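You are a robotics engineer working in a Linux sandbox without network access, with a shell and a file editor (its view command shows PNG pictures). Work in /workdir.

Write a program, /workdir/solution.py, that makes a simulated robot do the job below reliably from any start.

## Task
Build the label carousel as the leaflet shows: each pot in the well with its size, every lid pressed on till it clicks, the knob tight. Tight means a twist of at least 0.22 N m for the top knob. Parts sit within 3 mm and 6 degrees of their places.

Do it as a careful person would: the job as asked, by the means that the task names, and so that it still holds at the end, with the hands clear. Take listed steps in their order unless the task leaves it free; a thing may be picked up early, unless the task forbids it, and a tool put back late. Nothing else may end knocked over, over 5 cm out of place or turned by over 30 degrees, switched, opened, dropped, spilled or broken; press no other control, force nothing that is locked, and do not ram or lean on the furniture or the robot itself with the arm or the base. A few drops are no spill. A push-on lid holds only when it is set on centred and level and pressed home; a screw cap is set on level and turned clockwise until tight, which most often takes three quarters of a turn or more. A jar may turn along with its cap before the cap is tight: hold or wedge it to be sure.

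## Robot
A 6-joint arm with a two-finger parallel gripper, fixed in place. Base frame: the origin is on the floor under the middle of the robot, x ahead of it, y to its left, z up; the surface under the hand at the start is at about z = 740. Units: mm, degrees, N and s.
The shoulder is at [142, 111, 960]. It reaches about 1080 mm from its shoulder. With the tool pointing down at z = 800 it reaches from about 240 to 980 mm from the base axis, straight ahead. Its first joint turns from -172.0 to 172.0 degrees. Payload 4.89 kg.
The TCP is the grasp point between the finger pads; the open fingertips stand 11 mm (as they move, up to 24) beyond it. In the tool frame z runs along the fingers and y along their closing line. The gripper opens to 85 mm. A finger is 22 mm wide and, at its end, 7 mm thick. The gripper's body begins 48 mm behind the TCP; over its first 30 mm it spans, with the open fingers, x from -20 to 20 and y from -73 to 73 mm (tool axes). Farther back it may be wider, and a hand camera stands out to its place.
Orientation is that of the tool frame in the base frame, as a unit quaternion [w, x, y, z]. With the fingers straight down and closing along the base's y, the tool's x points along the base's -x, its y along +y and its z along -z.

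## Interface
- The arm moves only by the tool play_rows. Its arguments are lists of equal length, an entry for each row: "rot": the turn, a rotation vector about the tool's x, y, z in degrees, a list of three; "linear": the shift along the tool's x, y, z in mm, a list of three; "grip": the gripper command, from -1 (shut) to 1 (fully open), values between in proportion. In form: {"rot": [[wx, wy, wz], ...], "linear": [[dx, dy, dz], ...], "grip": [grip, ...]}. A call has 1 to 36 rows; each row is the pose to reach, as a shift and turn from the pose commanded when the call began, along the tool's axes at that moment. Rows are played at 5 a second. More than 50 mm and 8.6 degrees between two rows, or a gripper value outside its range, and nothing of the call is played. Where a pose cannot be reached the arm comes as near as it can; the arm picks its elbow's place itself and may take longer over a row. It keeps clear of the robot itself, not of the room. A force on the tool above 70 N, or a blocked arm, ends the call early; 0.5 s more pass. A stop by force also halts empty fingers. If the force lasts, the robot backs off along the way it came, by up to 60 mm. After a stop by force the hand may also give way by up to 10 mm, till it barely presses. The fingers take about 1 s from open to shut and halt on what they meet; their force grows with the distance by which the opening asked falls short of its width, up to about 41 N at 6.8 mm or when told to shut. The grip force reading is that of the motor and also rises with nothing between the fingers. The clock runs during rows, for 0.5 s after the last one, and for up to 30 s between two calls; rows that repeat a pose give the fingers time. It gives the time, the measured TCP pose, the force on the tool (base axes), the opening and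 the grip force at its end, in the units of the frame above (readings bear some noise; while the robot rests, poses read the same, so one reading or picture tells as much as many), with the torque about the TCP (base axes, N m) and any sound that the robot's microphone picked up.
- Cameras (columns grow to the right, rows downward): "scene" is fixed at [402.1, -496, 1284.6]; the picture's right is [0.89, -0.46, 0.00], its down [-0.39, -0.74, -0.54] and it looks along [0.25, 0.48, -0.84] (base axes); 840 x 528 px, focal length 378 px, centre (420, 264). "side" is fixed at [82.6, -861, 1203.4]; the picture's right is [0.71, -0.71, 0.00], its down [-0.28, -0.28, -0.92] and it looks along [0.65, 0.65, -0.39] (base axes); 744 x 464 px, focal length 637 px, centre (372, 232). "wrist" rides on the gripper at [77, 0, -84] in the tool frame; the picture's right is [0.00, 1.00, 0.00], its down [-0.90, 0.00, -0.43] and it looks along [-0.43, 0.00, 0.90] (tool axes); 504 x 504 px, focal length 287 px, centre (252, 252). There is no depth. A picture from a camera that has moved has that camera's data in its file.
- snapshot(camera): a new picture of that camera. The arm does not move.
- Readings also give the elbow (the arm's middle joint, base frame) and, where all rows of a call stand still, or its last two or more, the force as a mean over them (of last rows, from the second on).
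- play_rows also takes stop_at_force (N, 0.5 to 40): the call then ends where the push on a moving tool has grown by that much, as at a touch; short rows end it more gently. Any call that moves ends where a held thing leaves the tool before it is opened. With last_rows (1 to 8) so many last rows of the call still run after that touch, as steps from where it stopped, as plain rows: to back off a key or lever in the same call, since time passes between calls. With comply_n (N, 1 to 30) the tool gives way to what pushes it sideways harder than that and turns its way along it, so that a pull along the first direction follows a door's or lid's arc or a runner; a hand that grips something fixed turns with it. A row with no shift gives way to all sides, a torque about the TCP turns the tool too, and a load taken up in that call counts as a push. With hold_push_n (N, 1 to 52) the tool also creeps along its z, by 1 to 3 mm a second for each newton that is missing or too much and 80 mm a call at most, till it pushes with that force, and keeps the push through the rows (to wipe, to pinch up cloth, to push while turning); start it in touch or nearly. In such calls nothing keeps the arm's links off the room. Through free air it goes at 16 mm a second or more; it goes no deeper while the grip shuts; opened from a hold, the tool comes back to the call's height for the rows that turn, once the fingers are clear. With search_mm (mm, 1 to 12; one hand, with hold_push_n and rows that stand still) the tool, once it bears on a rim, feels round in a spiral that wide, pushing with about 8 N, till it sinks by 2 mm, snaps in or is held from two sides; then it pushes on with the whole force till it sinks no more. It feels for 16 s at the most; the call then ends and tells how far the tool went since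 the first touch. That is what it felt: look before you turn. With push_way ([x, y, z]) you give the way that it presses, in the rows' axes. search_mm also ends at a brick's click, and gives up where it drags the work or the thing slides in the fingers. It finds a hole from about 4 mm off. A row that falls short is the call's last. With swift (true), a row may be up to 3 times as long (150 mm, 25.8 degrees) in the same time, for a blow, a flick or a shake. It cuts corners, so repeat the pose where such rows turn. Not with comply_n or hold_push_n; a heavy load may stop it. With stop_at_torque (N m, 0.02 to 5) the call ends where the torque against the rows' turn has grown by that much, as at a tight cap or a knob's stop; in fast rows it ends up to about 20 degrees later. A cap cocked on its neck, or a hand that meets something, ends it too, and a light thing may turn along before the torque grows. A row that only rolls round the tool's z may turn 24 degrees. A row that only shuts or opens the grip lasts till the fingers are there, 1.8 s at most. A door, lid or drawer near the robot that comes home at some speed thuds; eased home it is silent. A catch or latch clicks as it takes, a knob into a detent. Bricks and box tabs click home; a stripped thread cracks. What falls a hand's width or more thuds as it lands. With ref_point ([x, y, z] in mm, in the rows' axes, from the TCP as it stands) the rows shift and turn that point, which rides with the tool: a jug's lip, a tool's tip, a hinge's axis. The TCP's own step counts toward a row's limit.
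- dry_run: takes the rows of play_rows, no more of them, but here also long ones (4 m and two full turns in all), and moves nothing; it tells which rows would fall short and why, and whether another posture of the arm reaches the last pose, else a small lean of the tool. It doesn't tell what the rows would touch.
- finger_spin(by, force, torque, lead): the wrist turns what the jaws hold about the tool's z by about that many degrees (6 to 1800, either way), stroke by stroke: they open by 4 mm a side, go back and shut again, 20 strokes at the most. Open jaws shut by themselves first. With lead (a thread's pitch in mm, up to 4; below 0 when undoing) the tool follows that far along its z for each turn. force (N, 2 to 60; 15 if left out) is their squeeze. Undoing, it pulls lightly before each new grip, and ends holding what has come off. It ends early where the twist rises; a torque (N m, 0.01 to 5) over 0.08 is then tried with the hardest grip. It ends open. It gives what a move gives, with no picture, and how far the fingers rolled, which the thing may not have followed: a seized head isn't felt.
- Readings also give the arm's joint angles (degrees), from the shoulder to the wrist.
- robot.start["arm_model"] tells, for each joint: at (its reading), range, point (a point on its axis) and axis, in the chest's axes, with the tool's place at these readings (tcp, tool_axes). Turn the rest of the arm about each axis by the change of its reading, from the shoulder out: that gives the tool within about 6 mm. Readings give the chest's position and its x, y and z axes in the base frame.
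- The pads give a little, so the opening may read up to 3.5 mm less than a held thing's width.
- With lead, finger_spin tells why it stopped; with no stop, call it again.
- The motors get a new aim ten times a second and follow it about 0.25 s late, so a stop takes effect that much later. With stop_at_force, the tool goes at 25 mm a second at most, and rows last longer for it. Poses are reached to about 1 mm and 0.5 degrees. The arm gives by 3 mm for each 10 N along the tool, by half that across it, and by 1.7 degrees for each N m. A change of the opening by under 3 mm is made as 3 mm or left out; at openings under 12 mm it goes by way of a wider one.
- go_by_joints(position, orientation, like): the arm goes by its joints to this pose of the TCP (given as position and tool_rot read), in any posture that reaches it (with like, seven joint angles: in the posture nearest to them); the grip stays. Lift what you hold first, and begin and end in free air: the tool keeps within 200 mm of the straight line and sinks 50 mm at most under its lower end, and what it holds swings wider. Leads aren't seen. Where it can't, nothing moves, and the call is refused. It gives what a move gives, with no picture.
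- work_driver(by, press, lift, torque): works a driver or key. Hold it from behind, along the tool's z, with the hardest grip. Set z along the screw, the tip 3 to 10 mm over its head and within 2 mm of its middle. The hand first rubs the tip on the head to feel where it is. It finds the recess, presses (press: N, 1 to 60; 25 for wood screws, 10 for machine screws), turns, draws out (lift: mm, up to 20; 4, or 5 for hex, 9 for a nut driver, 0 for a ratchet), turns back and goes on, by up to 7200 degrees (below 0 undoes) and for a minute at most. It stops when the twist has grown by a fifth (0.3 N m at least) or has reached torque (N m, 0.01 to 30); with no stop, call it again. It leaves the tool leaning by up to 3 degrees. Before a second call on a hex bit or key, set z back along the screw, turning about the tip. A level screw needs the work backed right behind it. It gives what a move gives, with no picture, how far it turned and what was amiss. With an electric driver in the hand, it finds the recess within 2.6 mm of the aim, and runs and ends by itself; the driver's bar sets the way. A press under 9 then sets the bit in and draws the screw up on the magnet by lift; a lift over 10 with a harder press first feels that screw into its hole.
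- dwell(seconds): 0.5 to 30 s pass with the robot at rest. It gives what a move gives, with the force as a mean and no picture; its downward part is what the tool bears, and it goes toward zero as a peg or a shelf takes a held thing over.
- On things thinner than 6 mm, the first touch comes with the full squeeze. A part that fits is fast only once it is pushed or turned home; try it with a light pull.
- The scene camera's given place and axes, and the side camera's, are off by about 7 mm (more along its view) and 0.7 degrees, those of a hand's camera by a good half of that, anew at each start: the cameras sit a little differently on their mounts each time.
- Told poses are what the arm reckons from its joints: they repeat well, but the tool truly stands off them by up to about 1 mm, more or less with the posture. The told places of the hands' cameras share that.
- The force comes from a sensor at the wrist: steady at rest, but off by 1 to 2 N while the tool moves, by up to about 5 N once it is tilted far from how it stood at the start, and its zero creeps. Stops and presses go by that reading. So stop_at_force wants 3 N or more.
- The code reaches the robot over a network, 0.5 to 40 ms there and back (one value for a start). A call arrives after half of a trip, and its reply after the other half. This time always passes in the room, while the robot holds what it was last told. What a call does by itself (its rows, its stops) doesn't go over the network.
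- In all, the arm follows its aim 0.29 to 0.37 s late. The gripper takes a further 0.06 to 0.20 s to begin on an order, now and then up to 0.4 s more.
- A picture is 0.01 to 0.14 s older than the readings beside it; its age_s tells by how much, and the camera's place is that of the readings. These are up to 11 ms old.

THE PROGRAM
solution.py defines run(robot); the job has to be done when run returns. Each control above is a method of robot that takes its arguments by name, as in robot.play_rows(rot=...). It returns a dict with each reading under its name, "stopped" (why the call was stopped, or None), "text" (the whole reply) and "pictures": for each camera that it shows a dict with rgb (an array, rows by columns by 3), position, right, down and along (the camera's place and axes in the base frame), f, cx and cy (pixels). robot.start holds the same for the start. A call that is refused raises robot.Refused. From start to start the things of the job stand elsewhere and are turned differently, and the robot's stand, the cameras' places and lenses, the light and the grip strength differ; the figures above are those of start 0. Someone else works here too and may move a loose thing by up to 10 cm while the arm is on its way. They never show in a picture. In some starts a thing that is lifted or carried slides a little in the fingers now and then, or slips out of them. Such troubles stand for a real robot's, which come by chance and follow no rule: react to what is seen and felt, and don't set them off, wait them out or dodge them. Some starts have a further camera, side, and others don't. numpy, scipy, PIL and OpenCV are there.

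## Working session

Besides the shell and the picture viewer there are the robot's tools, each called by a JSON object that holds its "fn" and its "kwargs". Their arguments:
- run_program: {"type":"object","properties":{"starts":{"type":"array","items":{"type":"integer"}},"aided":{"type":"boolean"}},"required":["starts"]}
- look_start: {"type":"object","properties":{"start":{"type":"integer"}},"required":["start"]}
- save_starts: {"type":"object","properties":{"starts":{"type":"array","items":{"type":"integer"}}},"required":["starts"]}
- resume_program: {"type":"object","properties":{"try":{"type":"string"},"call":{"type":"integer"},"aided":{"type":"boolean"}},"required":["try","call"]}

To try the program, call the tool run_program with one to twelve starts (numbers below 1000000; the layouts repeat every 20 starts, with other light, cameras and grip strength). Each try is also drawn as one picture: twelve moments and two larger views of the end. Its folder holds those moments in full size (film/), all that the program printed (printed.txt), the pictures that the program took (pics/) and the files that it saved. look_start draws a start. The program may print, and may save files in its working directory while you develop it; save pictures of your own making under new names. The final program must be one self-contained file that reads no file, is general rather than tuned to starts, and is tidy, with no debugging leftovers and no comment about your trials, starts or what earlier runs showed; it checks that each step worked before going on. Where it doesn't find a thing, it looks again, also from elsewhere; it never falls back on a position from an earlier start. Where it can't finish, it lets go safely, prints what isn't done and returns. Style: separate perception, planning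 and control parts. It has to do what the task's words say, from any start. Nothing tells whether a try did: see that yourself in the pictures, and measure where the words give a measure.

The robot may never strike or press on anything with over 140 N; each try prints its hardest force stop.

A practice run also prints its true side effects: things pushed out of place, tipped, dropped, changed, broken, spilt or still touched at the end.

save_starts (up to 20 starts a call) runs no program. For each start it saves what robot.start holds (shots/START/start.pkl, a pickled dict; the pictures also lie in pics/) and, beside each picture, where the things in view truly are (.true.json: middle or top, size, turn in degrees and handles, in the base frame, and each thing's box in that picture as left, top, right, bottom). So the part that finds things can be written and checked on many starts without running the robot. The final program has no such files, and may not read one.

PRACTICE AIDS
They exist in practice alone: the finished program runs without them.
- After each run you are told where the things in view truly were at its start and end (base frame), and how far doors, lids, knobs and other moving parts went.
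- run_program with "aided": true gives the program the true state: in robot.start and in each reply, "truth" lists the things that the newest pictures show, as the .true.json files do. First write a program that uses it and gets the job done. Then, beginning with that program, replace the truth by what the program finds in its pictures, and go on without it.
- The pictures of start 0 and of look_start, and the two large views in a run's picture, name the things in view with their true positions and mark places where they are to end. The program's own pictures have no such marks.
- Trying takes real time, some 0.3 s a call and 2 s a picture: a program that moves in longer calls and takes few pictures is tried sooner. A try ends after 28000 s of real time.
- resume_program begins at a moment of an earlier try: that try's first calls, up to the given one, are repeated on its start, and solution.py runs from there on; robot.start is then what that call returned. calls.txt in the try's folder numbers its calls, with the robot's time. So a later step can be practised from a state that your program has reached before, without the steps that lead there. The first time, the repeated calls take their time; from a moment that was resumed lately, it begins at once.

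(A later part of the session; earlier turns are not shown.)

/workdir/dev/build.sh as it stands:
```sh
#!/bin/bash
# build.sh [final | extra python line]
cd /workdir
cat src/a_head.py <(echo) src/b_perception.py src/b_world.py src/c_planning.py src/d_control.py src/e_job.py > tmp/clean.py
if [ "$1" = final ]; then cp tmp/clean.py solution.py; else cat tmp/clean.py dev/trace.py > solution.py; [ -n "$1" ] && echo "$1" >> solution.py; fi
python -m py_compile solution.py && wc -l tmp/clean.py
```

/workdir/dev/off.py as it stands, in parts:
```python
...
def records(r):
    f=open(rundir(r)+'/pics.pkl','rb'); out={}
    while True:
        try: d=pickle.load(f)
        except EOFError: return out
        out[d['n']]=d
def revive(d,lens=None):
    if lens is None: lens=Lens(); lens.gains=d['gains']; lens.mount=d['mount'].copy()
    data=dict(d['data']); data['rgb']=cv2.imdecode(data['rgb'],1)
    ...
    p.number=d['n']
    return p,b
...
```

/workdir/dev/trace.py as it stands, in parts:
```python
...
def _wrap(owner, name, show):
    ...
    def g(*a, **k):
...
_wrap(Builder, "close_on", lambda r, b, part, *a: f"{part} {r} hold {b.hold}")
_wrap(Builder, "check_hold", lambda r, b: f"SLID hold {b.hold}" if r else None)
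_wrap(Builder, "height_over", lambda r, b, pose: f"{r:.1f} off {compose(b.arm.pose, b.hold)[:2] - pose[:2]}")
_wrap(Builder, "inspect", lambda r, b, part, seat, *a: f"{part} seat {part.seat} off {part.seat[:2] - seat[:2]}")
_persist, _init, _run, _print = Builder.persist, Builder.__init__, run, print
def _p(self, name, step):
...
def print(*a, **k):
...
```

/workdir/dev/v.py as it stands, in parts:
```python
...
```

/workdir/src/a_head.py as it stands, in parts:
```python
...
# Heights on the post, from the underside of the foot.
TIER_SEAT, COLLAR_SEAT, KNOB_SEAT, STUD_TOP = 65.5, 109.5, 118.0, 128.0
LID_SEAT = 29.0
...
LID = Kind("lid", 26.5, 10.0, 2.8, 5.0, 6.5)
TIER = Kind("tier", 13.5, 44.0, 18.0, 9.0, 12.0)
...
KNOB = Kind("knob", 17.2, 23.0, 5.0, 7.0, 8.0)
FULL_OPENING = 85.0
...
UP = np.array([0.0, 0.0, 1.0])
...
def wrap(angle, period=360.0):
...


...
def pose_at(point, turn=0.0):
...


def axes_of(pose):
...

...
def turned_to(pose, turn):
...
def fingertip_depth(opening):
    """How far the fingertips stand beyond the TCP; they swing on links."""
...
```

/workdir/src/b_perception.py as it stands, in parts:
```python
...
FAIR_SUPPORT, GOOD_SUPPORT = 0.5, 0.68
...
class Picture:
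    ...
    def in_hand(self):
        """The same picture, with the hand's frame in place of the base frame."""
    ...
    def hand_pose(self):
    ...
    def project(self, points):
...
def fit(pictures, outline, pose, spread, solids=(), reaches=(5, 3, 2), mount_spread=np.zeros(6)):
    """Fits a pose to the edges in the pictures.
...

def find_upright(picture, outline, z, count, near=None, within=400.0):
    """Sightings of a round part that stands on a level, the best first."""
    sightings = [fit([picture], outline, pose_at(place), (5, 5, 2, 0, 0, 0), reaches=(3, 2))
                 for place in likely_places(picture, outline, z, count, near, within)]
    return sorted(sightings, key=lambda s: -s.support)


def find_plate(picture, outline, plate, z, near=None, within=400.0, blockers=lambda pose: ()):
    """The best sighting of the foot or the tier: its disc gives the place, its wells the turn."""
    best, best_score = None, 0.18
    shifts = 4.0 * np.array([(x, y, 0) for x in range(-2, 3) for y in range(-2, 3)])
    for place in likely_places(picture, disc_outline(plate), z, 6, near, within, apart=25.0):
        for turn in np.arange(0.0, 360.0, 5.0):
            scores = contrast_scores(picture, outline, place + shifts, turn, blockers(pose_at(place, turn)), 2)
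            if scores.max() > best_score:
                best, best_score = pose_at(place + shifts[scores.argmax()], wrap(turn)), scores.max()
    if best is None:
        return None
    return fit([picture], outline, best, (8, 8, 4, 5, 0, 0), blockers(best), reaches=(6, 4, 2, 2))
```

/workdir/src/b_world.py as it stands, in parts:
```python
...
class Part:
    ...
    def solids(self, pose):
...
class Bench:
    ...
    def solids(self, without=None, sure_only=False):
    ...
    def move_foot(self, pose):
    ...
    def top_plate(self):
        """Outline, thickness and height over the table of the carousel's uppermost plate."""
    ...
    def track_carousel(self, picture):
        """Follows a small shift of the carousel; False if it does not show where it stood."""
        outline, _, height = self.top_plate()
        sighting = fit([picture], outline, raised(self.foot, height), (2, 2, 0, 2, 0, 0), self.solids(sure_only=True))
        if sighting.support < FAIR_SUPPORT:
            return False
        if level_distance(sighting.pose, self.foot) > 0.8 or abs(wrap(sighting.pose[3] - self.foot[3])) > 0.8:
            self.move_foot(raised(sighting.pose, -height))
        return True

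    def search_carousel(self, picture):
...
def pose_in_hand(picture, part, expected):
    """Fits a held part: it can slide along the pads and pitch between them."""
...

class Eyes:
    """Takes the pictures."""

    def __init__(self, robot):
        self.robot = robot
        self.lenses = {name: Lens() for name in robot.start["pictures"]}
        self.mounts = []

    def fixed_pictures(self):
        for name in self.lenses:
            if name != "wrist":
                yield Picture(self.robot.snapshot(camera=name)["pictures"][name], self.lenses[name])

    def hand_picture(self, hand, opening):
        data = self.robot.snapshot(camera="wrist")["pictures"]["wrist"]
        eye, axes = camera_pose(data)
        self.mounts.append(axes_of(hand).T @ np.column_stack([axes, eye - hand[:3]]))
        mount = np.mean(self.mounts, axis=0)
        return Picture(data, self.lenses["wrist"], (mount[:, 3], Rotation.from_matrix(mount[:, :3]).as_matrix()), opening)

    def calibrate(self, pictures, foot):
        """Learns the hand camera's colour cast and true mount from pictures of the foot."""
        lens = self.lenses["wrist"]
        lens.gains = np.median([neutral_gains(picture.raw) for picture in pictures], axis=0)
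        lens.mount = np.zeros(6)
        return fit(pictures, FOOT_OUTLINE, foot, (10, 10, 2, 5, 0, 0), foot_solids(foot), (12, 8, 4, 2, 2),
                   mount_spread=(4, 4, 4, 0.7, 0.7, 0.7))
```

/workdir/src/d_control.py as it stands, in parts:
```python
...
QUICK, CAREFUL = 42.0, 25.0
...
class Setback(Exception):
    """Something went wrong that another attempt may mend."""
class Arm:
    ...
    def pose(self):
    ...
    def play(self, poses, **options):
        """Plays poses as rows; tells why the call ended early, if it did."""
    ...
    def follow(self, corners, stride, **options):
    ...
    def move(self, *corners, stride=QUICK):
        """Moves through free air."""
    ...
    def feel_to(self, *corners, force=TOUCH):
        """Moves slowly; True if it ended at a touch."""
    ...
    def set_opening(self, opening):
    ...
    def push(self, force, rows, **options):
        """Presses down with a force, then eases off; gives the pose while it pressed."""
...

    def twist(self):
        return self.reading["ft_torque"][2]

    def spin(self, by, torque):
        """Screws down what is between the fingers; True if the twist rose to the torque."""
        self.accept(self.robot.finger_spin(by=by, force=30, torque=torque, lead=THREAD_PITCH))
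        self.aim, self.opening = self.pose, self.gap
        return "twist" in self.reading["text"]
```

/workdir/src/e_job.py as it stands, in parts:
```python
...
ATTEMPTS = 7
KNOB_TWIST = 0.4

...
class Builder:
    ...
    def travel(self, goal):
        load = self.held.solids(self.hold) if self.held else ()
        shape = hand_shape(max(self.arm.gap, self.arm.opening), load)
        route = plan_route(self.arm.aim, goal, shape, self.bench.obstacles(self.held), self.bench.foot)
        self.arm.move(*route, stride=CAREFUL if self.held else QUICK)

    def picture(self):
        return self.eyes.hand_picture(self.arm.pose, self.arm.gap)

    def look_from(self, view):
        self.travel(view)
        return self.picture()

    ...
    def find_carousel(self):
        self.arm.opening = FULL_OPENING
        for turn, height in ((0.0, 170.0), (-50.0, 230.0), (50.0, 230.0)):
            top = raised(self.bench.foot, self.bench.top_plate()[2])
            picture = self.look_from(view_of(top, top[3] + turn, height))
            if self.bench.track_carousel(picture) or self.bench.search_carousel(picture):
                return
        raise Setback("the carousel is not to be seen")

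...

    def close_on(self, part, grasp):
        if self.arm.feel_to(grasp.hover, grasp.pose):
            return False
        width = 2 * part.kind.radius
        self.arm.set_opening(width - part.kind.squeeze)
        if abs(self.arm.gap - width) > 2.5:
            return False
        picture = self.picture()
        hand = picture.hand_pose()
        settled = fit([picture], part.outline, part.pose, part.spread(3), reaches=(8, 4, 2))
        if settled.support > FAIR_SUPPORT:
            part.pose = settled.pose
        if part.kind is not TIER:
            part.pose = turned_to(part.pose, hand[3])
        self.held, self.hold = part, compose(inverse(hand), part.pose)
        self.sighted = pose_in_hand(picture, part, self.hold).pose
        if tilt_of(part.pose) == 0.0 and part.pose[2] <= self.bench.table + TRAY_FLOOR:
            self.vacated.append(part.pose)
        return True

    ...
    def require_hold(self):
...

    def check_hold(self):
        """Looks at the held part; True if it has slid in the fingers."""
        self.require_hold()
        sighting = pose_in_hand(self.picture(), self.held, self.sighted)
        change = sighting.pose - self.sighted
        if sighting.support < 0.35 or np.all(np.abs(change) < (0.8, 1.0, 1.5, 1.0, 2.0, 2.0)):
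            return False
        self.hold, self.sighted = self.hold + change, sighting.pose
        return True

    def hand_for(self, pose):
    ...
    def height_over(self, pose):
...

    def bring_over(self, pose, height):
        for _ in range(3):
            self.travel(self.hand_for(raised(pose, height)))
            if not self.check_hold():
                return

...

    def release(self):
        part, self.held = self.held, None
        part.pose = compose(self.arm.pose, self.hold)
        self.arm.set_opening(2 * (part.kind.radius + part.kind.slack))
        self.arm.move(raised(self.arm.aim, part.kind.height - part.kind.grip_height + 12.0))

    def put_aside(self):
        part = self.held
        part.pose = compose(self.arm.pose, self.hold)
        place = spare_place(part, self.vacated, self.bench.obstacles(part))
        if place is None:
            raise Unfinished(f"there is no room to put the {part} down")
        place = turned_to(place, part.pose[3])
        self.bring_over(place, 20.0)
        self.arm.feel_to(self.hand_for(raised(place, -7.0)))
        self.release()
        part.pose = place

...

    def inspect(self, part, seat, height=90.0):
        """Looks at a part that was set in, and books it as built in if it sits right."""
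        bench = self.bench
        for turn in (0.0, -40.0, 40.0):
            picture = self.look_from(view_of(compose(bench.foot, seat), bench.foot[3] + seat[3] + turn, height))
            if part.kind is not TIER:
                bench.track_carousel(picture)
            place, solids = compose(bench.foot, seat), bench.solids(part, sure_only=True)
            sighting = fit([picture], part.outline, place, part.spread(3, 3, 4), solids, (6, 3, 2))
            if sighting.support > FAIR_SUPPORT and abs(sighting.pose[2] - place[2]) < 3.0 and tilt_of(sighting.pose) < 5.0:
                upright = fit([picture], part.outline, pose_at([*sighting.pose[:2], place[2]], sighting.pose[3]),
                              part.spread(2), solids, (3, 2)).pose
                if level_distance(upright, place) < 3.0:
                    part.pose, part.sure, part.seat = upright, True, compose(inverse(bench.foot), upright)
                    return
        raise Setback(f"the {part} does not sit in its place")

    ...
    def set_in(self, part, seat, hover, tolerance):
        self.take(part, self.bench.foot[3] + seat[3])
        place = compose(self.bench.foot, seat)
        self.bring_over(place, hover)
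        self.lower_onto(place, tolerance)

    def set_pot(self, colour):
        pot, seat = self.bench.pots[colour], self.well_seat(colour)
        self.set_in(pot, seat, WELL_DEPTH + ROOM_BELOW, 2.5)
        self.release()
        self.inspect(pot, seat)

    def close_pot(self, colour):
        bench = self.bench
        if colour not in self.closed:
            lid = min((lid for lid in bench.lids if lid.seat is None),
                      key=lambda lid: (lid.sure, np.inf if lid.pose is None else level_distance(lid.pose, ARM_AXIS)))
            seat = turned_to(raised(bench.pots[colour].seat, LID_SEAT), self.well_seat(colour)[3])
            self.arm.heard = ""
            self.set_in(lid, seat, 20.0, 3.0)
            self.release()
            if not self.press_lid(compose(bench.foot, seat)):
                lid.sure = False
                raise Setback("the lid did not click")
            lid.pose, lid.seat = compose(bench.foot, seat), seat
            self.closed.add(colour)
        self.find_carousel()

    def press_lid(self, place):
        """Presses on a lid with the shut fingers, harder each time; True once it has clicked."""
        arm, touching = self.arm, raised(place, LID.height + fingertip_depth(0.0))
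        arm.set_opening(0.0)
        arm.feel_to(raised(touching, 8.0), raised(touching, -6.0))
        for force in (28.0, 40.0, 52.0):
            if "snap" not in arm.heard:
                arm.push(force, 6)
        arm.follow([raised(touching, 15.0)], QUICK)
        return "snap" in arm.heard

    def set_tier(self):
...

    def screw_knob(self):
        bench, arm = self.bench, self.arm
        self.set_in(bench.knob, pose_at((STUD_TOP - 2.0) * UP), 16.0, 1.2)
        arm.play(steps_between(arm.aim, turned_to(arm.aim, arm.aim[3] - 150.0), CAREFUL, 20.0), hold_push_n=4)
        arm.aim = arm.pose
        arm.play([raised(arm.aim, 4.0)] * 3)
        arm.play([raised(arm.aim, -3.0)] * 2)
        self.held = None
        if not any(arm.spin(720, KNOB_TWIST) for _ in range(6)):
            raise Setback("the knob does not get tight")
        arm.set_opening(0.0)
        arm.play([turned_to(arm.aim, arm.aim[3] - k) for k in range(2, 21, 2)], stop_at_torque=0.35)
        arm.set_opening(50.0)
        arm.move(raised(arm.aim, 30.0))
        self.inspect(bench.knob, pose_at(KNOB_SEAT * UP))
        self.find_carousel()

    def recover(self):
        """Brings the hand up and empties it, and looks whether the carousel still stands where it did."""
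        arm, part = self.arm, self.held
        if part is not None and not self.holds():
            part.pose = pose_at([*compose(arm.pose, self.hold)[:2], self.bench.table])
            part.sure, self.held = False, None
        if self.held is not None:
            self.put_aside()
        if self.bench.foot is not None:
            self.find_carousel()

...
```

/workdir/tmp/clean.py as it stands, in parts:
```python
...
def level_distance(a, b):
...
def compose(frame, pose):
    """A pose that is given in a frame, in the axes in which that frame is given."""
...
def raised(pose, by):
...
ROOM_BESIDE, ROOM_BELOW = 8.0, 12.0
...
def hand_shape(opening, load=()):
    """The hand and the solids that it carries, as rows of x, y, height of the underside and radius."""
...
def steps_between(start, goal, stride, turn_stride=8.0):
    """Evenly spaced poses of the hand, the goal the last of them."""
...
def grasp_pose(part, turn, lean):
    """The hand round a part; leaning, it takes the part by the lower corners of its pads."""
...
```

```bash
cd /workdir; python dev/v.py 13 1.5 2 250 253 && grep -h "fit <pose_in_hand>" runs/013_start*/log.txt runs/012_start0/log.txt | awk -F'd\\[' '{print $2}' | cut -c1-45 | paste - - - | head -60
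```

```text
-0.5 -0.   1.3  0.  -0.  -0.3] s1.00 (0.0s)	-0.3 -0.1  1.1  0.  -0.  -0.4] s0.88 (0.0s)	-0.2 -0.   0.5  0.  -0.1 -0. ] s1.00 (0.0s)
-0.4 -0.   0.9  0.  -0.1 -0.2] s0.95 (0.0s)	-1.4 -0.1  2.1  0.   0.   0.4] s1.00 (0.0s)	 0.5 -0.1  0.1  0.  -0.  -0.8] s0.88 (0.0s)
-0.7 -0.   1.2  0.   0.   0.2] s1.00 (0.0s)	-0.1 -0.   1.   0.  -0.  -0.5] s1.00 (0.0s)	-0.2  0.   0.3  0.  -0.1 -0.1] s1.00 (0.0s)
-0.  -0.   0.1  0.  -0.1 -0.1] s0.82 (0.0s)	-0.3  0.   0.4  0.  -0.  -0.1] s1.00 (0.0s)	 0.  -0.1  0.   0.  -0.   0. ] s0.95 (0.0s)
-0.5 -0.   0.6  0.   0.  -0.1] s0.99 (0.0s)	 0.1  0.  -0.   0.  -0.1 -0.1] s0.82 (0.0s)	-0.3  0.   0.4  0.  -0.1 -0.1] s1.00 (0.0s)
 0.1  0.  -0.1  0.   0.  -0.1] s0.87 (0.0s)	-0.   0.  -0.   0.1  0.6  0.5] s0.77 (0.0s)	 0.  -0.   0.1 -0.   0.1 -0.1] s0.76 (0.0s)
-0.2  0.   0.3  0.  -0.  -0.5] s1.00 (0.0s)	-0.6 -0.   0.4  0.   0.   0.2] s0.97 (0.0s)	-0.6  0.1  1.6  0.  -0.  -2.1] s0.96 (0.0s)
-0.3 -0.   0.5  0.   0.   0.5] s0.87 (0.0s)	-0.7 -0.1  0.1  0.  -0.1  1.1] s1.00 (0.0s)	-0.1 -0.   0.3  0.   0.  -0.1] s0.73 (0.0s)
-0.1 -0.  -0.2  0.  -0.1  0.4] s0.98 (0.0s)	-0.5  0.1  1.8  0.   0.1 -0.7] s0.92 (0.0s)	-0.1  0.   0.3  0.   0.1 -0.1] s0.92 (0.0s)
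-0.3  0.1  0.3  0.   0.1  0.4] s0.93 (0.0s)	-0.1  0.1 -0.5  0.   0.1  0.4] s0.68 (0.0s)	-1.5  0.   3.4  0.   0.1 -0.4] s1.00 (0.0s)
-0.6 -0.1  1.7  0.   0.  -0.4] s0.95 (0.0s)	-0.  -0.  -0.   0.   0.   0.1] s1.00 (0.0s)	-0.6 -0.1  0.7  0.   0.  -0.2] s1.00 (0.0s)
-0.1 -0.   0.2  0.  -0.   0.1] s0.80 (0.0s)	-0.4  0.   0.4  0.   0.1 -0.1] s0.98 (0.0s)	-0.1 -0.   0.1  0.   0.   0.1] s0.94 (0.0s)
-0.5  0.   0.7  0.  -0.1 -0. ] s1.00 (0.0s)	 0.1  0.  -0.1  0.   0.1 -0.3] s0.71 (0.0s)	-0.3  0.1  0.3  0.  -0.1 -0.4] s0.94 (0.0s)
 0.1 -0.  -0.2  0.  -0.  -0.1] s0.87 (0.0s)	-0.4 -0.1  0.5  0.  -0.  -0.4] s0.96 (0.0s)	 0.1 -0.1 -0.1  0.  -0.1 -0.1] s0.83 (0.0s)
 0.1 -0.  -0.7  0.  -0.   0.4] s1.00 (0.0s)	-0.2 -0.2  1.4  0.  -0.1 -0.7] s0.90 (0.0s)	 0.2 -0.1 -0.4  0.  -0.2 -0. ] s0.98 (0.0s)
-0.5 -0.   1.4  0.  -0.1 -0.2] s0.95 (0.0s)	-1.1 -0.1  2.7  0.   0.1 -0.3] s1.00 (0.0s)	 0.6 -0.  -1.1  0.   0.  -0. ] s0.90 (0.0s)
-0.7 -0.   1.2  0.   0.   0.2] s1.00 (0.0s)	 0.6 -0.1 -0.7  0.  -0.1 -0.3] s0.97 (0.0s)	-0.1  0.   0.2  0.  -0.  -0.4] s0.98 (0.0s)
-0.3 -0.   0.4  0.  -0.1  0.4] s0.92 (0.0s)	 0.  -0.  -0.   0.   0.  -0.3] s0.99 (0.0s)	-0.3 -0.   0.4  0.  -0.1  0.4] s1.00 (0.0s)
-0.   0.   0.   0.  -0.  -0.3] s1.00 (0.0s)	-0.  -0.   0.   0.  -0.1  0.1] s0.83 (0.0s)	 0.   0.  -0.1  0.  -0.  -0.4] s1.00 (0.0s)
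-0.  -0.   0.   0.  -0.   0.1] s0.96 (0.0s)	 0.2 -0.  -0.2  0.2  0.6  0.2] s0.77 (0.0s)	-0.1  0.  -0.1  0.   0.1  0.2] s0.73 (0.0s)
-0.   0.   0.1  0.  -0.  -0.1] s1.00 (0.0s)	-0.6 -0.   0.5  0.   0.  -0.8] s0.97 (0.0s)	-0.2  0.   1.1  0.  -0.  -3. ] s0.93 (0.0s)
-0.5  0.   0.7  0.  -0.   0.5] s0.76 (0.0s)	-0.6 -0.1  0.5  0.  -0.1  0.7] s1.00 (0.0s)	-0.  -0.   0.7  0.  -0.  -0.5] s0.75 (0.0s)
 0.1  0.  -1.1  0.   0.   0.8] s0.93 (0.0s)	-0.4  0.2  2.   0.   0.2 -0.9] s0.93 (0.0s)	-0.2  0.1  0.6  0.   0.1 -0.1] s0.93 (0.0s)
 0.5  0.1 -1.3  0.   0.1  0.2] s0.95 (0.0s)	-0.6  0.   0.5  0.   0.1  0.5] s0.76 (0.0s)	-0.8 -0.   1.9  0.  -0.  -0.2] s1.00 (0.0s)
-0.3 -0.1  0.6  0.  -0.  -0.1] s0.97 (0.0s)	 0.  -0.  -0.   0.  -0.  -0.4] s0.96 (0.0s)	-0.2 -0.   0.3  0.  -0.   0.3] s0.86 (0.0s)
 0.2  0.  -0.3  0.   0.  -0.5] s1.00 (0.0s)	-0.  -0.   0.   0.   0.   0.1] s1.00 (0.0s)	 0.1  0.  -0.1  0.   0.1 -0.2] s1.00 (0.0s)
-0. -0.  0.  0.  0.  0.] s0.99 (0.0s)	 0.  -0.  -0.   0.   0.  -0.4] s1.00 (0.0s)	 0.1 -0.  -0.2  0.  -0.  -0.1] s0.96 (0.0s)
-0.1 -0.   0.2  0.   0.1 -0.2] s1.00 (0.0s)	-0.1  0.   0.1  0.  -0.   0.2] s0.90 (0.0s)	 0.4  0.  -0.6  0.  -0.  -0.7] s0.95 (0.0s)
 0.1 -0.  -0.1  0.  -0.  -0.1] s0.96 (0.0s)	 0.   0.   0.   0.   0.  -0.5] s0.96 (0.0s)	 0.1  0.  -0.1  0.  -0.1 -0.1] s0.85 (0.0s)
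 0.3  0.  -0.5  0.   0.  -0.1] s1.00 (0.0s)	-0.3 -0.   0.9  0.  -0.  -0.3] s0.92 (0.0s)	-1.3 -0.1  2.7  0.   0.   0.1] s1.00 (0.0s)
-0.5 -0.   1.4  0.  -0.  -0.4] s0.91 (0.0s)	-0.6  0.1  1.2  0.   0.1  0.1] s1.00 (0.0s)	 0.5 -0.1 -0.3  0.  -0.1 -0.4] s0.90 (0.0s)
-0.   0.  -0.   0.   0.   0.1] s1.00 (0.0s)	 0.  -0.   0.6  0.  -0.  -0.4] s1.00 (0.0s)	 0.7  0.  -0.8  0.   0.  -0.9] s1.00 (0.0s)
-0.5  0.   0.5  0.   0.1  0.5] s0.82 (0.0s)	 0.2  0.  -0.2  0.   0.1 -0.6] s0.99 (0.0s)	-0.1 -0.1  0.1  0.  -0.   0.3] s0.96 (0.0s)
 0.7 -0.  -0.7  0.  -0.1 -1.1] s0.97 (0.0s)	-0.   0.  -0.   0.  -0.   0.2] s0.81 (0.0s)	 0.4 -0.  -0.5  0.   0.  -0.7] s1.00 (0.0s)
-0.1  0.   0.1  0.   0.1  0.1] s0.92 (0.0s)	-0.5  0.   0.7  0.  -0.1 -0.8] s1.00 (0.0s)	-0.2  0.   0.2  0.  -0.   0.3] s1.00 (0.0s)
-0.9 -0.1  1.1  0.   0.5 -0.7] s1.00 (0.0s)	-0.1  0.   0.1  0.   0.3  0.2] s1.00 (0.0s)	-0.7 -0.   0.9  0.   0.4 -0.7] s1.00 (0.0s)
-0.1  0.   0.1  0.   0.2  0.1] s1.00 (0.0s)	-0.3  0.   0.4  0.  -0.1 -0.5] s1.00 (0.0s)	-0.   0.   0.   0.  -0.   0.1] s1.00 (0.0s)
-0.9  0.   1.1  0.   0.3 -0.6] s1.00 (0.0s)	-0.1 -0.   0.1  0.   0.1  0.2] s1.00 (0.0s)	-0.6  0.1  0.8  0.   0.1 -0.8] s1.00 (0.0s)
-0.1  0.   0.1  0.   0.   0.3] s1.00 (0.0s)		
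```

View /workdir/tmp/a.png

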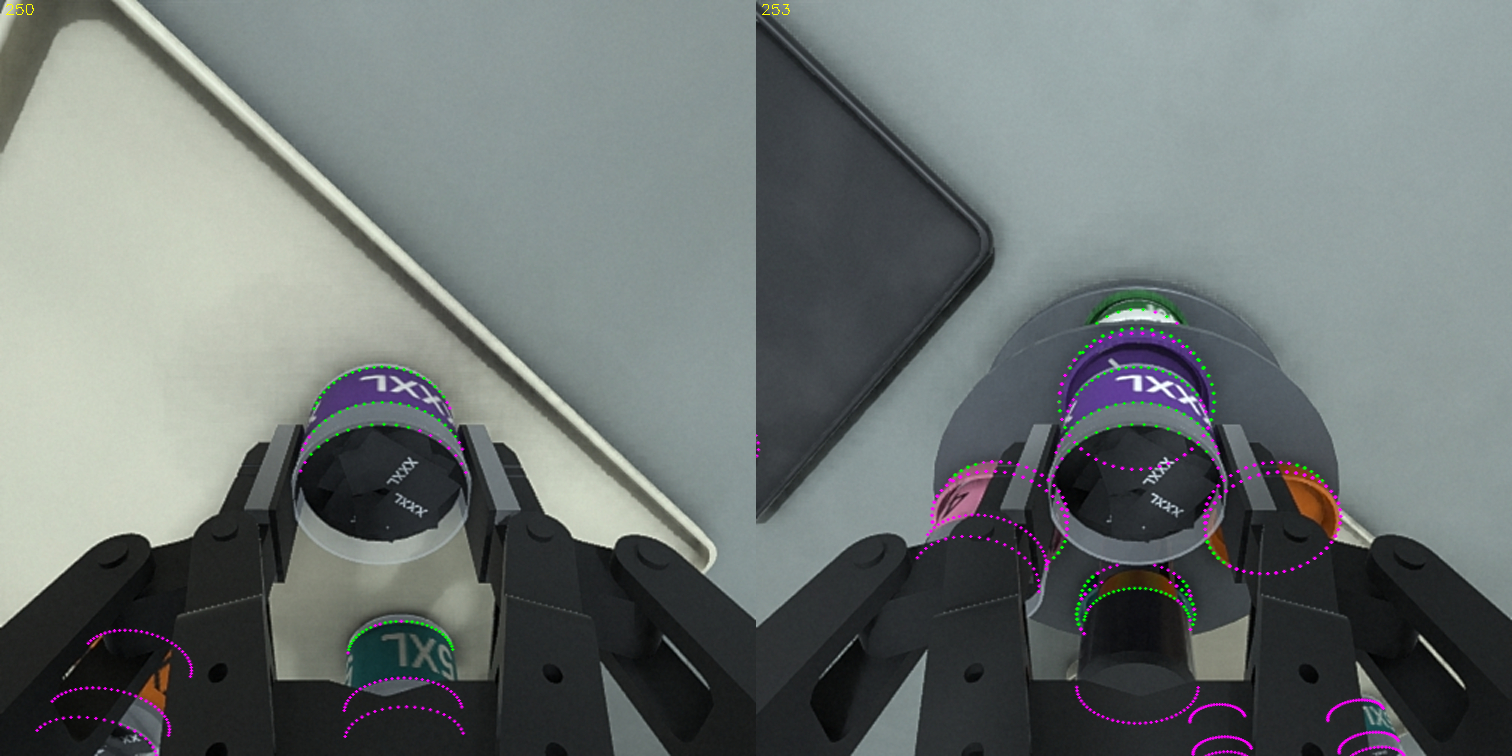

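```bash
cd /workdir; cat > dev/t5.py <<'EOF'
exec(open('/workdir/dev/off.py').read())
for run in sys.argv[1:]:
    R=records('/workdir/runs/'+run)
    for n,d in R.items():
        if d['held'] is None: continue
        p,b=revive(d); part=b.parts[d['held']]; hand=p.hand_pose(); part.pose=compose(hand,d['hold']); part.sure=True
        if level_distance(part.pose,b.foot)>70: continue
        o,_,h=b.top_plate(); out=[]
        for shift in ((0,0),(2.5,0),(0,-2.5),(6,0),(0,8),(20,10)):
            f0=b.foot.copy(); b.move_foot(f0+np.array([*shift,0,0,0,0.]))
            s=fit([p],o,raised(b.foot,h),(2,2,0,2,0,0),b.solids(sure_only=True)); b.move_foot(f0)
            e=s.pose-f0; out.append(f"s{s.support:.2f} {e[0]:5.1f}{e[1]:5.1f}{e[3]:5.1f}")
        print(n,f"{str(part):11s}",' | '.join(out))
EOF
python dev/t5.py 013_start0 013_start2
```

```text
36 blue pot    s0.81   0.2 -0.2  0.0 | s0.81   0.2 -0.2  0.0 | s0.81   0.4 -0.0  0.0 | s0.15   4.7  1.2  1.3 | s0.10   0.3  7.7  1.3 | s0.02  20.1 11.2  1.0
51 green pot   s0.81  -0.1 -0.1 -0.2 | s0.83  -0.1 -0.1 -0.2 | s0.84   0.1  0.0 -0.2 | s0.22   5.0 -0.1 -0.5 | s0.12   1.1  8.3  0.8 | s0.09  19.4  8.9  0.3
67 red pot     s0.81   0.7 -0.0 -0.1 | s0.84   0.6 -0.0 -0.1 | s0.81   0.6  0.0 -0.1 | s0.13   6.1 -0.6 -1.2 | s0.13  -0.3  5.7 -1.2 | s0.06  20.0 10.6  0.2
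82 yellow pot  s0.71   0.1  0.2  0.1 | s0.70   0.1  0.1  0.0 | s0.74   0.2  0.2  0.1 | s0.22   5.6 -0.3  0.6 | s0.14   0.5  6.2 -1.8 | s0.03  20.3  8.3 -0.7
97 lid         s0.51   0.1 -0.1 -0.0 | s0.51   0.1 -0.1  0.0 | s0.54   0.1  0.4 -0.4 | s0.13   5.7  0.7  0.2 | s0.20   0.2  6.6  0.2 | s0.04  19.4 10.6  0.9
117 lid         s0.74   0.2  0.2 -0.3 | s0.73   0.2  0.2 -0.2 | s0.70   0.3  0.3 -0.3 | s0.26   6.3 -0.2 -0.9 | s0.19  -0.8  9.3  2.7 | s0.06  18.9  9.3  0.8
138 lid         s0.55   0.9 -0.1 -0.3 | s0.61   0.7 -0.2 -0.2 | s0.53   0.7 -0.4 -0.0 | s0.20   6.5  0.0 -0.9 | s0.07  -0.1  9.6 -2.4 | s0.06  20.2  9.0 -0.3
159 lid         s0.75   0.1  0.1  0.1 | s0.76   0.1  0.1  0.1 | s0.67   0.0  0.1  0.2 | s0.38   6.4 -0.4 -0.1 | s0.35   0.5  2.4 -2.4 | s0.03  19.5  9.5 -1.1
180 tier        s0.00   0.0  0.0  0.0 | s0.00   2.5  0.0  0.0 | s0.00   0.0 -2.5  0.0 | s0.00   6.0  0.0  0.0 | s0.00   0.0  8.0  0.0 | s0.00  20.0 10.0  0.0
196 collar      s0.94   0.0  0.3 -0.0 | s0.95   0.0  0.3 -0.0 | s0.96   0.1  0.3 -0.0 | s0.19   6.3  0.7 -0.0 | s0.16   0.5  7.5  0.6 | s0.09  21.1 10.9  0.4
211 knob        s0.98  -0.0  0.1 -0.1 | s0.97  -0.0  0.1 -0.1 | s0.98   0.0  0.2 -0.1 | s0.21   6.5  1.2 -0.6 | s0.14   0.5  8.1  0.4 | s0.08  21.4 10.9 -0.1
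237 pink pot    s0.76  -0.1  0.4 -0.2 | s0.82  -0.0  0.3 -0.2 | s0.76  -0.0  0.3 -0.2 | s0.14   6.5  0.3  0.3 | s0.13   0.0  5.6 -2.1 | s0.04  20.7  9.8 -1.1
253 purple pot  s0.71   0.1  0.2 -0.5 | s0.69   0.0  0.1 -0.4 | s0.65   0.0  0.3 -0.4 | s0.29   5.1  1.8  1.3 | s0.14   1.7  6.3 -0.7 | s0.11  17.1 11.2 -1.8
255 purple pot  s0.69   0.1  0.3 -0.3 | s0.72   0.1  0.3 -0.3 | s0.67   0.1  0.2 -0.4 | s0.31   5.1  2.5  1.5 | s0.17   1.5  6.4 -2.1 | s0.07  20.3 10.1 -0.4
275 teal pot    s0.77   0.3  0.2 -0.0 | s0.79   0.2  0.2 -0.0 | s0.79   0.2  0.3 -0.0 | s0.10   6.9 -0.7 -1.2 | s0.07  -1.0  9.3 -0.1 | s0.05  17.1 10.5  0.3
290 orange pot  s0.73   0.1  0.2  0.1 | s0.69   0.1  0.1  0.1 | s0.68   0.2  0.1  0.2 | s0.25   4.3 -0.4 -2.6 | s0.21  -0.1  4.9 -0.3 | s0.03  20.0 10.3 -0.2
292 orange pot  s0.67   0.3  0.3  0.2 | s0.69   0.3  0.2  0.1 | s0.67   0.4  0.3  0.2 | s0.23   4.3 -0.6 -2.5 | s0.38  -0.3  3.1 -0.3 | s0.03  19.7  9.7  0.0
307 lid         s0.71  -0.2  0.0  0.2 | s0.71  -0.3  0.0  0.2 | s0.68  -0.2 -0.0  0.2 | s0.14   5.4  0.5  0.4 | s0.53  -0.2  0.5  0.1 | s0.00  20.0 10.0  0.0
328 lid         s0.69  -0.1 -0.3  0.0 | s0.69  -0.1 -0.3  0.0 | s0.65  -0.2 -0.6  0.0 | s0.21   4.9  1.3  1.6 | s0.19   2.1  6.4  0.2 | s0.07  17.9  8.8  0.4
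349 lid         s0.77   0.0 -0.2 -0.0 | s0.84   0.0 -0.2 -0.0 | s0.72   0.1 -0.1 -0.0 | s0.21   3.1  1.1 -1.4 | s0.10  -0.1  7.3  0.0 | s0.04  18.8 10.3  0.5
382 lid         s0.71  -0.1  0.5  0.1 | s0.71  -0.1  0.4  0.1 | s0.68  -0.0  0.4  0.2 | s0.26   3.4 -0.9 -1.7 | s0.44  -0.5  2.6 -0.2 | s0.05  18.9 10.4  0.1
36 blue pot    s0.67  -0.1 -0.3  0.1 | s0.68  -0.0 -0.2  0.1 | s0.63   0.1  0.0  0.1 | s0.09   5.7  0.5 -0.2 | s0.09   0.4  7.1  0.6 | s0.05  18.7 10.1 -1.1
51 green pot   s0.84   0.0 -0.0 -0.1 | s0.86   0.1 -0.0 -0.1 | s0.83   0.3  0.2 -0.1 | s0.25   5.4 -0.2 -0.4 | s0.11   0.8  8.2  2.1 | s0.08  20.7 10.3 -0.8
67 red pot     s0.72   0.2 -0.2 -0.1 | s0.73   0.2 -0.2 -0.1 | s0.72   0.2 -0.2 -0.1 | s0.16   6.0 -0.5 -1.0 | s0.10   0.4  6.4  0.6 | s0.05  20.5  8.9 -0.5
82 yellow pot  s0.72  -0.3 -0.1  0.1 | s0.71  -0.3 -0.1  0.1 | s0.68  -0.3 -0.2  0.1 | s0.23   5.3  0.4  0.7 | s0.13   0.0  6.7 -0.7 | s0.08  20.3  9.1 -0.8
97 lid         s0.53  -0.2 -0.3  0.1 | s0.53  -0.2 -0.3  0.1 | s0.50  -0.2  0.2 -0.3 | s0.19   5.3  0.3  0.9 | s0.21   0.4  6.2  0.3 | s0.05  19.9  9.4  0.8
117 lid         s0.74   0.1 -0.2 -0.0 | s0.75   0.1 -0.2 -0.0 | s0.69   0.2 -0.1 -0.1 | s0.33   5.8  0.4  0.6 | s0.14   0.6  6.6  0.4 | s0.05  21.8  9.7  0.1
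137 lid         s0.49   0.3 -0.3  0.2 | s0.66   0.5 -0.2  0.0 | s0.54   0.3 -0.4  0.2 | s0.15   5.9 -1.7 -0.5 | s0.07  -0.8  8.3 -1.9 | s0.05  20.0 10.1  0.2
158 lid         s0.75   0.2  0.0  0.1 | s0.73   0.2  0.0  0.1 | s0.69   0.1 -0.0  0.2 | s0.27   5.4  0.1 -0.2 | s0.31   0.7  2.6 -2.4 | s0.06  20.4  9.7 -0.3
179 tier        s0.00   0.0  0.0  0.0 | s0.00   2.5  0.0  0.0 | s0.00   0.0 -2.5  0.0 | s0.00   6.0  0.0  0.0 | s0.00   0.0  8.0  0.0 | s0.00  20.0 10.0  0.0
195 collar      s0.95   0.4 -0.6 -0.1 | s0.95   0.4 -0.6 -0.1 | s0.95   0.5 -0.5 -0.1 | s0.27   4.9  0.6  1.7 | s0.17   1.5  7.9  0.6 | s0.06  21.7 11.9  0.4
210 knob        s0.96   0.7 -0.3 -0.2 | s0.94   0.6 -0.3 -0.1 | s0.95   0.7 -0.2 -0.1 | s0.28   5.2  1.0  1.8 | s0.15   1.5  7.6  0.4 | s0.11  21.8 11.5  0.3
235 pink pot    s0.82   0.1 -0.1 -0.2 | s0.81   0.2 -0.2 -0.2 | s0.77   0.2 -0.1 -0.2 | s0.14   7.4  0.8  0.5 | s0.07   0.6  7.2 -0.2 | s0.05  20.6  9.9 -1.5
251 purple pot  s0.71   0.1 -0.2 -0.3 | s0.68   0.1 -0.3 -0.3 | s0.64   0.1 -0.2 -0.2 | s0.24   5.9  1.7  0.1 | s0.16   2.1  6.8 -1.5 | s0.03  18.9 10.6 -0.6
253 purple pot  s0.73   0.5 -0.3 -0.3 | s0.70   0.5 -0.3 -0.2 | s0.61   0.5 -0.3 -0.2 | s0.31   5.5  2.5  1.1 | s0.10   1.1  7.5 -0.4 | s0.05  19.9  8.7  0.2
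271 teal pot    s0.80   0.3  0.0  0.1 | s0.77   0.3  0.0  0.1 | s0.74   0.3  0.1  0.1 | s0.12   5.8  0.5 -0.2 | s0.06  -0.4  8.8 -0.3 | s0.04  20.4  9.8 -0.1
287 orange pot  s0.72  -0.3  0.4  0.3 | s0.72  -0.3  0.4  0.3 | s0.69  -0.3  0.4  0.3 | s0.22   5.0 -0.6 -2.0 | s0.12  -0.7  8.9  0.3 | s0.04  19.7  9.4 -0.5
302 lid         s0.79  -0.2  0.1  0.4 | s0.77  -0.2  0.1  0.4 | s0.77  -0.2  0.0  0.4 | s0.12   6.2 -0.4 -0.5 | s0.20  -0.2  3.5 -0.9 | s0.03  21.3  9.6 -0.4
334 lid         s0.69  -0.2 -0.2  0.2 | s0.68  -0.2 -0.2  0.2 | s0.64  -0.2 -0.3  0.3 | s0.24   5.1  1.9 -0.4 | s0.18   0.6  6.5 -1.2 | s0.04  17.6 10.2 -0.2
365 lid         s0.77   0.4 -0.2  0.2 | s0.81   0.3 -0.2  0.2 | s0.71   0.4 -0.2  0.2 | s0.18   4.9  0.4  1.0 | s0.13  -1.8  7.4  1.0 | s0.06  20.1  9.4  0.3
398 lid         s0.70  -0.2  0.5  0.4 | s0.69  -0.2  0.5  0.4 | s0.68  -0.2  0.5  0.4 | s0.30   3.7 -1.0 -1.4 | s0.15  -0.2  7.8 -0.5 | s0.05  19.7  9.9 -0.3
```

```bash
cd /workdir; python - <<'EOF'
import re
def sub(path, old, new):
    s=open(path).read(); assert s.count(old)==1, (path, old[:60], s.count(old)); open(path,'w').write(s.replace(old,new))
J='src/e_job.py'; W='src/b_world.py'; C='src/d_control.py'; H='src/a_head.py'; P='src/b_perception.py'
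sub(J,'''        shape = hand_shape(max(self.arm.gap, self.arm.opening), load)
''','''        openings = (self.arm.gap,) if self.held else np.linspace(self.arm.gap, self.arm.opening, 5)
        shape = np.unique(np.vstack([hand_shape(opening, load) for opening in openings]).round(), axis=0)
''')
sub(J,'''    def picture(self):
        return self.eyes.hand_picture(self.arm.pose, self.arm.gap)
''','''    def picture(self):
        picture = self.eyes.hand_picture(self.arm.pose, self.arm.gap)
        if self.held is not None:
            self.held.pose = compose(picture.hand_pose(), self.hold)
        return picture
''')
sub(J,'''        self.arm.opening = FULL_OPENING
        for turn''','''        if self.held is None:
            self.arm.opening = FULL_OPENING
        for turn''')
sub(J,'''        self.require_hold()
        sighting = pose_in_hand(self.picture(), self.held, self.sighted)
        change = sighting.pose - self.sighted
        if sighting.support < 0.35 or np.all(np.abs(change) < (0.8, 1.0, 1.5, 1.0, 2.0, 2.0)):
            return False
        self.hold, self.sighted = self.hold + change, sighting.pose
        return True
''','''        self.require_hold()
        sighting = pose_in_hand(picture, self.held, self.sighted)
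        if sighting.support < 0.35 or shift_in_picture(picture.in_hand(), self.held.outline, self.sighted, sighting.pose) < 1.2:
            return False
        self.hold, self.sighted = self.hold + sighting.pose - self.sighted, sighting.pose
        return True
''')
sub(J,'def check_hold(self):','def check_hold(self, picture):')
s=open(J).read()
a=s.index('    def bring_over('); b=s.index('    def release(')
s=s[:a]+'''    def bring_over(self, seat, height):
        """Carries the held part over a seat on the carousel, till a look shows that neither has moved."""
        for _ in range(4):
            foot = self.bench.foot
            picture = self.look_from(self.hand_for(raised(compose(foot, seat), height)))
            slid = self.check_hold(picture)
            if self.held.kind is not TIER and not self.bench.track_carousel(picture):
                self.find_carousel()
                self.travel(self.hand_for(raised(compose(self.bench.foot, seat), height)))
            if not slid and level_distance(foot, self.bench.foot) < 2.0:
                return

    def lower_onto(self, pose, tolerance, feel_round):
        """Lowers the held part till it bears; True if that is at the height of the pose."""
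        goal = self.hand_for(pose)
        if not self.arm.feel_to(raised(goal, self.height_over(pose)), raised(goal, -7.0)):
            return False
        self.require_hold()
        self.arm.play([raised(self.arm.aim, -2.5)] * 2)
        if feel_round and tolerance < self.height_over(pose):
            self.arm.push(8.0, 5, search_mm=3)
        return self.height_over(pose) < tolerance

'''+s[b:]
open(J,'w').write(s)
sub(J,'''        self.bring_over(place, 20.0)
''','''        self.check_hold(self.look_from(self.hand_for(raised(place, 20.0))))
''')
sub(J,'''        place = compose(self.bench.foot, seat)
        self.bring_over(place, hover)
        self.lower_onto(place, tolerance)
''','''        for attempt in range(3):
            self.bring_over(seat, hover)
            if self.lower_onto(compose(self.bench.foot, seat), tolerance, feel_round=attempt > 0):
                return
        raise Setback(f"the {part} does not go in")
''')
sub(J,'WELL_DEPTH + ROOM_BELOW, 2.5)','WELL_DEPTH + ROOM_BELOW, 4.5)')
sub(J,'self.set_in(lid, seat, 20.0, 3.0)','self.set_in(lid, seat, 20.0, 4.0)')
sub(J,'''            if "snap" not in arm.heard:
                arm.push(force, 6)
''','''            arm.push(force, 6)
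            if "snap" in arm.heard:
                break
''')
sub(J,'''        arm, touching = self.arm, raised(place, LID.height + fingertip_depth(0.0))
        arm.set_opening(0.0)
        arm.feel_to(raised(touching, 8.0), raised(touching, -6.0))
''','''        arm = self.arm
        self.touch_top(raised(place, LID.height))
''')
sub(J,'''        arm.follow([raised(touching, 15.0)], QUICK)
        return "snap" in arm.heard
''','''        arm.move(raised(arm.aim, 15.0))
        return "snap" in arm.heard
''')
sub(J,'''    def inspect(self''','''    def touch_top(self, top):
        """Feels with the shut fingers for a top just under the hand; gives how much higher it is than expected."""
        touching = turned_to(raised(top, fingertip_depth(0.0)), self.arm.aim[3])
        self.arm.move(raised(touching, 12.0))
        self.arm.set_opening(0.0)
        self.arm.feel_to(raised(touching, -6.0))
        return self.arm.pose[2] - touching[2]

    def inspect(self''')
s=open(J).read()
a=s.index('    def screw_knob('); b=s.index('    def recover(')
s=s[:a]+'''    def screw_knob(self):
        bench, arm, knob = self.bench, self.arm, self.bench.knob
        if knob.seat is None:
            self.set_in(knob, pose_at(THREAD_START * UP), 18.0, 2.2)
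            self.held, knob.seat = None, pose_at(KNOB_SEAT * UP)
            arm.roll_down(150.0)
        else:
            self.grip_knob()
        tight = any(arm.spin(720, KNOB_TWIST) for _ in range(6))
        too_high = self.touch_top(raised(compose(bench.foot, knob.seat), KNOB.height))
        arm.move(raised(arm.aim, 15.0))
        if not tight or abs(too_high) > 3.0:
            raise Setback("the knob is not tight on the collar")
        self.find_carousel()

    def grip_knob(self):
        """Takes hold of the knob again where it sits on the stud."""
        knob = self.bench.knob
        knob.pose = compose(self.bench.foot, raised(knob.seat, 3.0))
        grasp = grasp_pose(knob, knob.pose[3], 0.0)
        self.arm.opening = 2 * (KNOB.radius + KNOB.slack)
        self.travel(raised(grasp, 35.0))
        if not self.close_fingers(knob, grasp):
            knob.seat, knob.sure = None, False
            raise Setback("the knob is not on the stud")

'''+s[b:]
open(J,'w').write(s)
sub(J,'''    def close_on(self, part, grasp):
        if self.arm.feel_to(grasp.hover, grasp.pose):
            return False
        width = 2 * part.kind.radius
        self.arm.set_opening(width - part.kind.squeeze)
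        if abs(self.arm.gap - width) > 2.5:
            return False
''','''    def close_fingers(self, part, *corners):
        """Goes down round a part and grips it; True if the fingers find its width."""
        if self.arm.feel_to(*corners):
            return False
        width = 2 * part.kind.radius
        self.arm.set_opening(width - part.kind.squeeze)
        return abs(self.arm.gap - width) < 3.0

    def close_on(self, part, grasp):
        if not self.close_fingers(part, grasp.hover, grasp.pose):
            return False
''')
sub(J,'KNOB_TWIST = 0.4','KNOB_TWIST = 0.36')
sub(H,'TIER_SEAT, COLLAR_SEAT, KNOB_SEAT, STUD_TOP = 65.5, 109.5, 118.0, 128.0','TIER_SEAT, COLLAR_SEAT, KNOB_SEAT, THREAD_START, STUD_TOP = 65.5, 109.5, 118.0, 123.4, 128.0')
sub(C,'''    def twist(self):
        return self.reading["ft_torque"][2]
''','''    def roll_down(self, by):
        """Turns the hand clockwise under a light push, to start a thread."""
        self.play(steps_between(self.aim, turned_to(self.aim, self.aim[3] - by), CAREFUL, 20.0), hold_push_n=4)
        self.aim = self.pose
''')
sub(C,'return "twist" in self.reading["text"]','return "rose to the torque" in self.reading["text"]')
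sub(W,'''        if sighting.support < FAIR_SUPPORT:
            return False
        if level_distance(sighting.pose, self.foot) > 0.8 or abs(wrap(sighting.pose[3] - self.foot[3])) > 0.8:
            self.move_foot(raised(sighting.pose, -height))
        return True
''','''        if sighting.support < 0.45:
            return False
        if level_distance(sighting.pose, self.foot) > 1.0 or abs(wrap(sighting.pose[3] - self.foot[3])) > 0.8:
            self.move_foot(raised(sighting.pose, -height))
        return True
''')
sub(W,'''class Eyes:''','''def shift_in_picture(picture, outline, before, after):
    """By how many pixels an outline has moved between two poses."""
    first, second = (picture.project(pose[:3] + outline.points @ axes_of(pose).T) for pose in (before, after))
    return float(np.linalg.norm(np.mean(second - first, axis=0)) + 0.3 * np.linalg.norm(second - first, axis=1).mean())


class Eyes:''')
s=open(P).read(); a=s.index('def find_upright'); b=s.index('def find_plate'); open(P,'w').write(s[:a]+s[b:])
EOF
cat > dev/t6.py <<'EOF'
exec(open('/workdir/dev/off.py').read())
for run in sys.argv[1:]:
    R=records('/workdir/runs/'+run); ns=sorted(R); out=[]
    for k,n in enumerate(ns):
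        d=R[n]
        if d['held'] is None or R[ns[k-1]]['held'] is not None: continue
        p,b=revive(d); part=b.parts[d['held']]; p0,_=revive(R[ns[k-1]])
        s0=pose_in_hand(p0,part,d['hold']).pose; s1=pose_in_hand(p,part,s0).pose
        out.append(f"{part}:{shift_in_picture(p.in_hand(),part.outline,s0,s1):.2f}")
    print(out)
    for part in (b.lids[0],b.pots['red'],b.collar,b.knob,b.tier):
        h=pose_at([0,0,-fingertip_depth(2*part.kind.radius)-part.kind.grip_height])
        print(part,[round(shift_in_picture(p.in_hand(),part.outline,h,h+np.array(dd)),2) for dd in ((1,0,0,0,0,0),(0,0,-1,0,0,0),(0,0,0,0,0,2),(0,0,0,1,0,0))])
EOF
python dev/t6.py 013_start0 013_start2
```

```text
['blue pot:1.00', 'green pot:0.72', 'red pot:0.84', 'yellow pot:1.03', 'lid:0.13', 'lid:0.26', 'lid:0.09', 'lid:0.11', 'tier:0.19', 'collar:0.58', 'knob:0.25', 'pink pot:0.36', 'purple pot:1.59', 'teal pot:0.88', 'orange pot:1.37', 'lid:0.12', 'lid:0.04', 'lid:0.19', 'lid:0.08', 'lid:0.23']
lid [2.53, 1.85, 0.71, 0.26]
red pot [2.51, 1.85, 1.8, 0.26]
collar [2.49, 1.81, 0.76, 0.12]
knob [2.51, 1.85, 1.04, 0.19]
tier [2.43, 1.35, 0.62, 0.62]
['blue pot:1.36', 'green pot:1.05', 'red pot:0.61', 'yellow pot:0.35', 'lid:0.12', 'lid:0.07', 'lid:0.07', 'lid:0.09', 'tier:0.30', 'collar:0.94', 'knob:0.43', 'pink pot:0.89', 'purple pot:2.01', 'teal pot:0.21', 'orange pot:0.44', 'lid:0.07', 'lid:0.03', 'lid:0.05', 'lid:0.15', 'lid:0.12', 'lid:0.06', 'lid:0.09']
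lid [2.55, 1.84, 0.72, 0.26]
red pot [2.53, 1.84, 1.82, 0.26]
collar [2.5, 1.8, 0.76, 0.12]
knob [2.52, 1.84, 1.04, 0.19]
tier [2.46, 1.34, 0.62, 0.63]
```

```bash
cd /workdir; python - <<'EOF'
def sub(path, old, new):
    s=open(path).read(); assert s.count(old)==1, (path, old[:60], s.count(old)); open(path,'w').write(s.replace(old,new))
sub('src/b_world.py','return float(np.linalg.norm(np.mean(second - first, axis=0)) + 0.3 * np.linalg.norm(second - first, axis=1).mean())','return float(np.linalg.norm(second - first, axis=1).mean())')
sub('src/e_job.py','sighting.pose) < 1.2:','sighting.pose) < 1.3:')
sub('dev/trace.py','lambda r, b: f"SLID','lambda r, b, pic: f"SLID')
sub('dev/trace.py','_persist, _init','_wrap(Builder, "touch_top", lambda r, b, top: f"{r:.1f}")\n_persist, _init')
EOF
cat > dev/sum.sh <<'EOF'
#!/bin/bash
# sum.sh run-glob : the notable events of tries
for d in /workdir/runs/$1*; do echo "#### $(basename $d)"; awk '/=====/{step=$0; sub(/.*===== /,"",step); next} /SLID|PRINT|REFUSED|Traceback|Error|NOT FOUND|search_mm|left the tool|close_on.*False|thud|crack|<find_plate>/{ print substr(step ": " $0,1,'${2:-200}') }' $d/log.txt | grep -v "^finding the foot.*find_plate"; grep -h "touch_top" $d/log.txt | awk '{printf "%s ", $(NF-1)}'; echo; tail -n 1 $d/printed.txt; done
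EOF
chmod +x dev/sum.sh; dev/build.sh
```

```text
1349 tmp/clean.py
```

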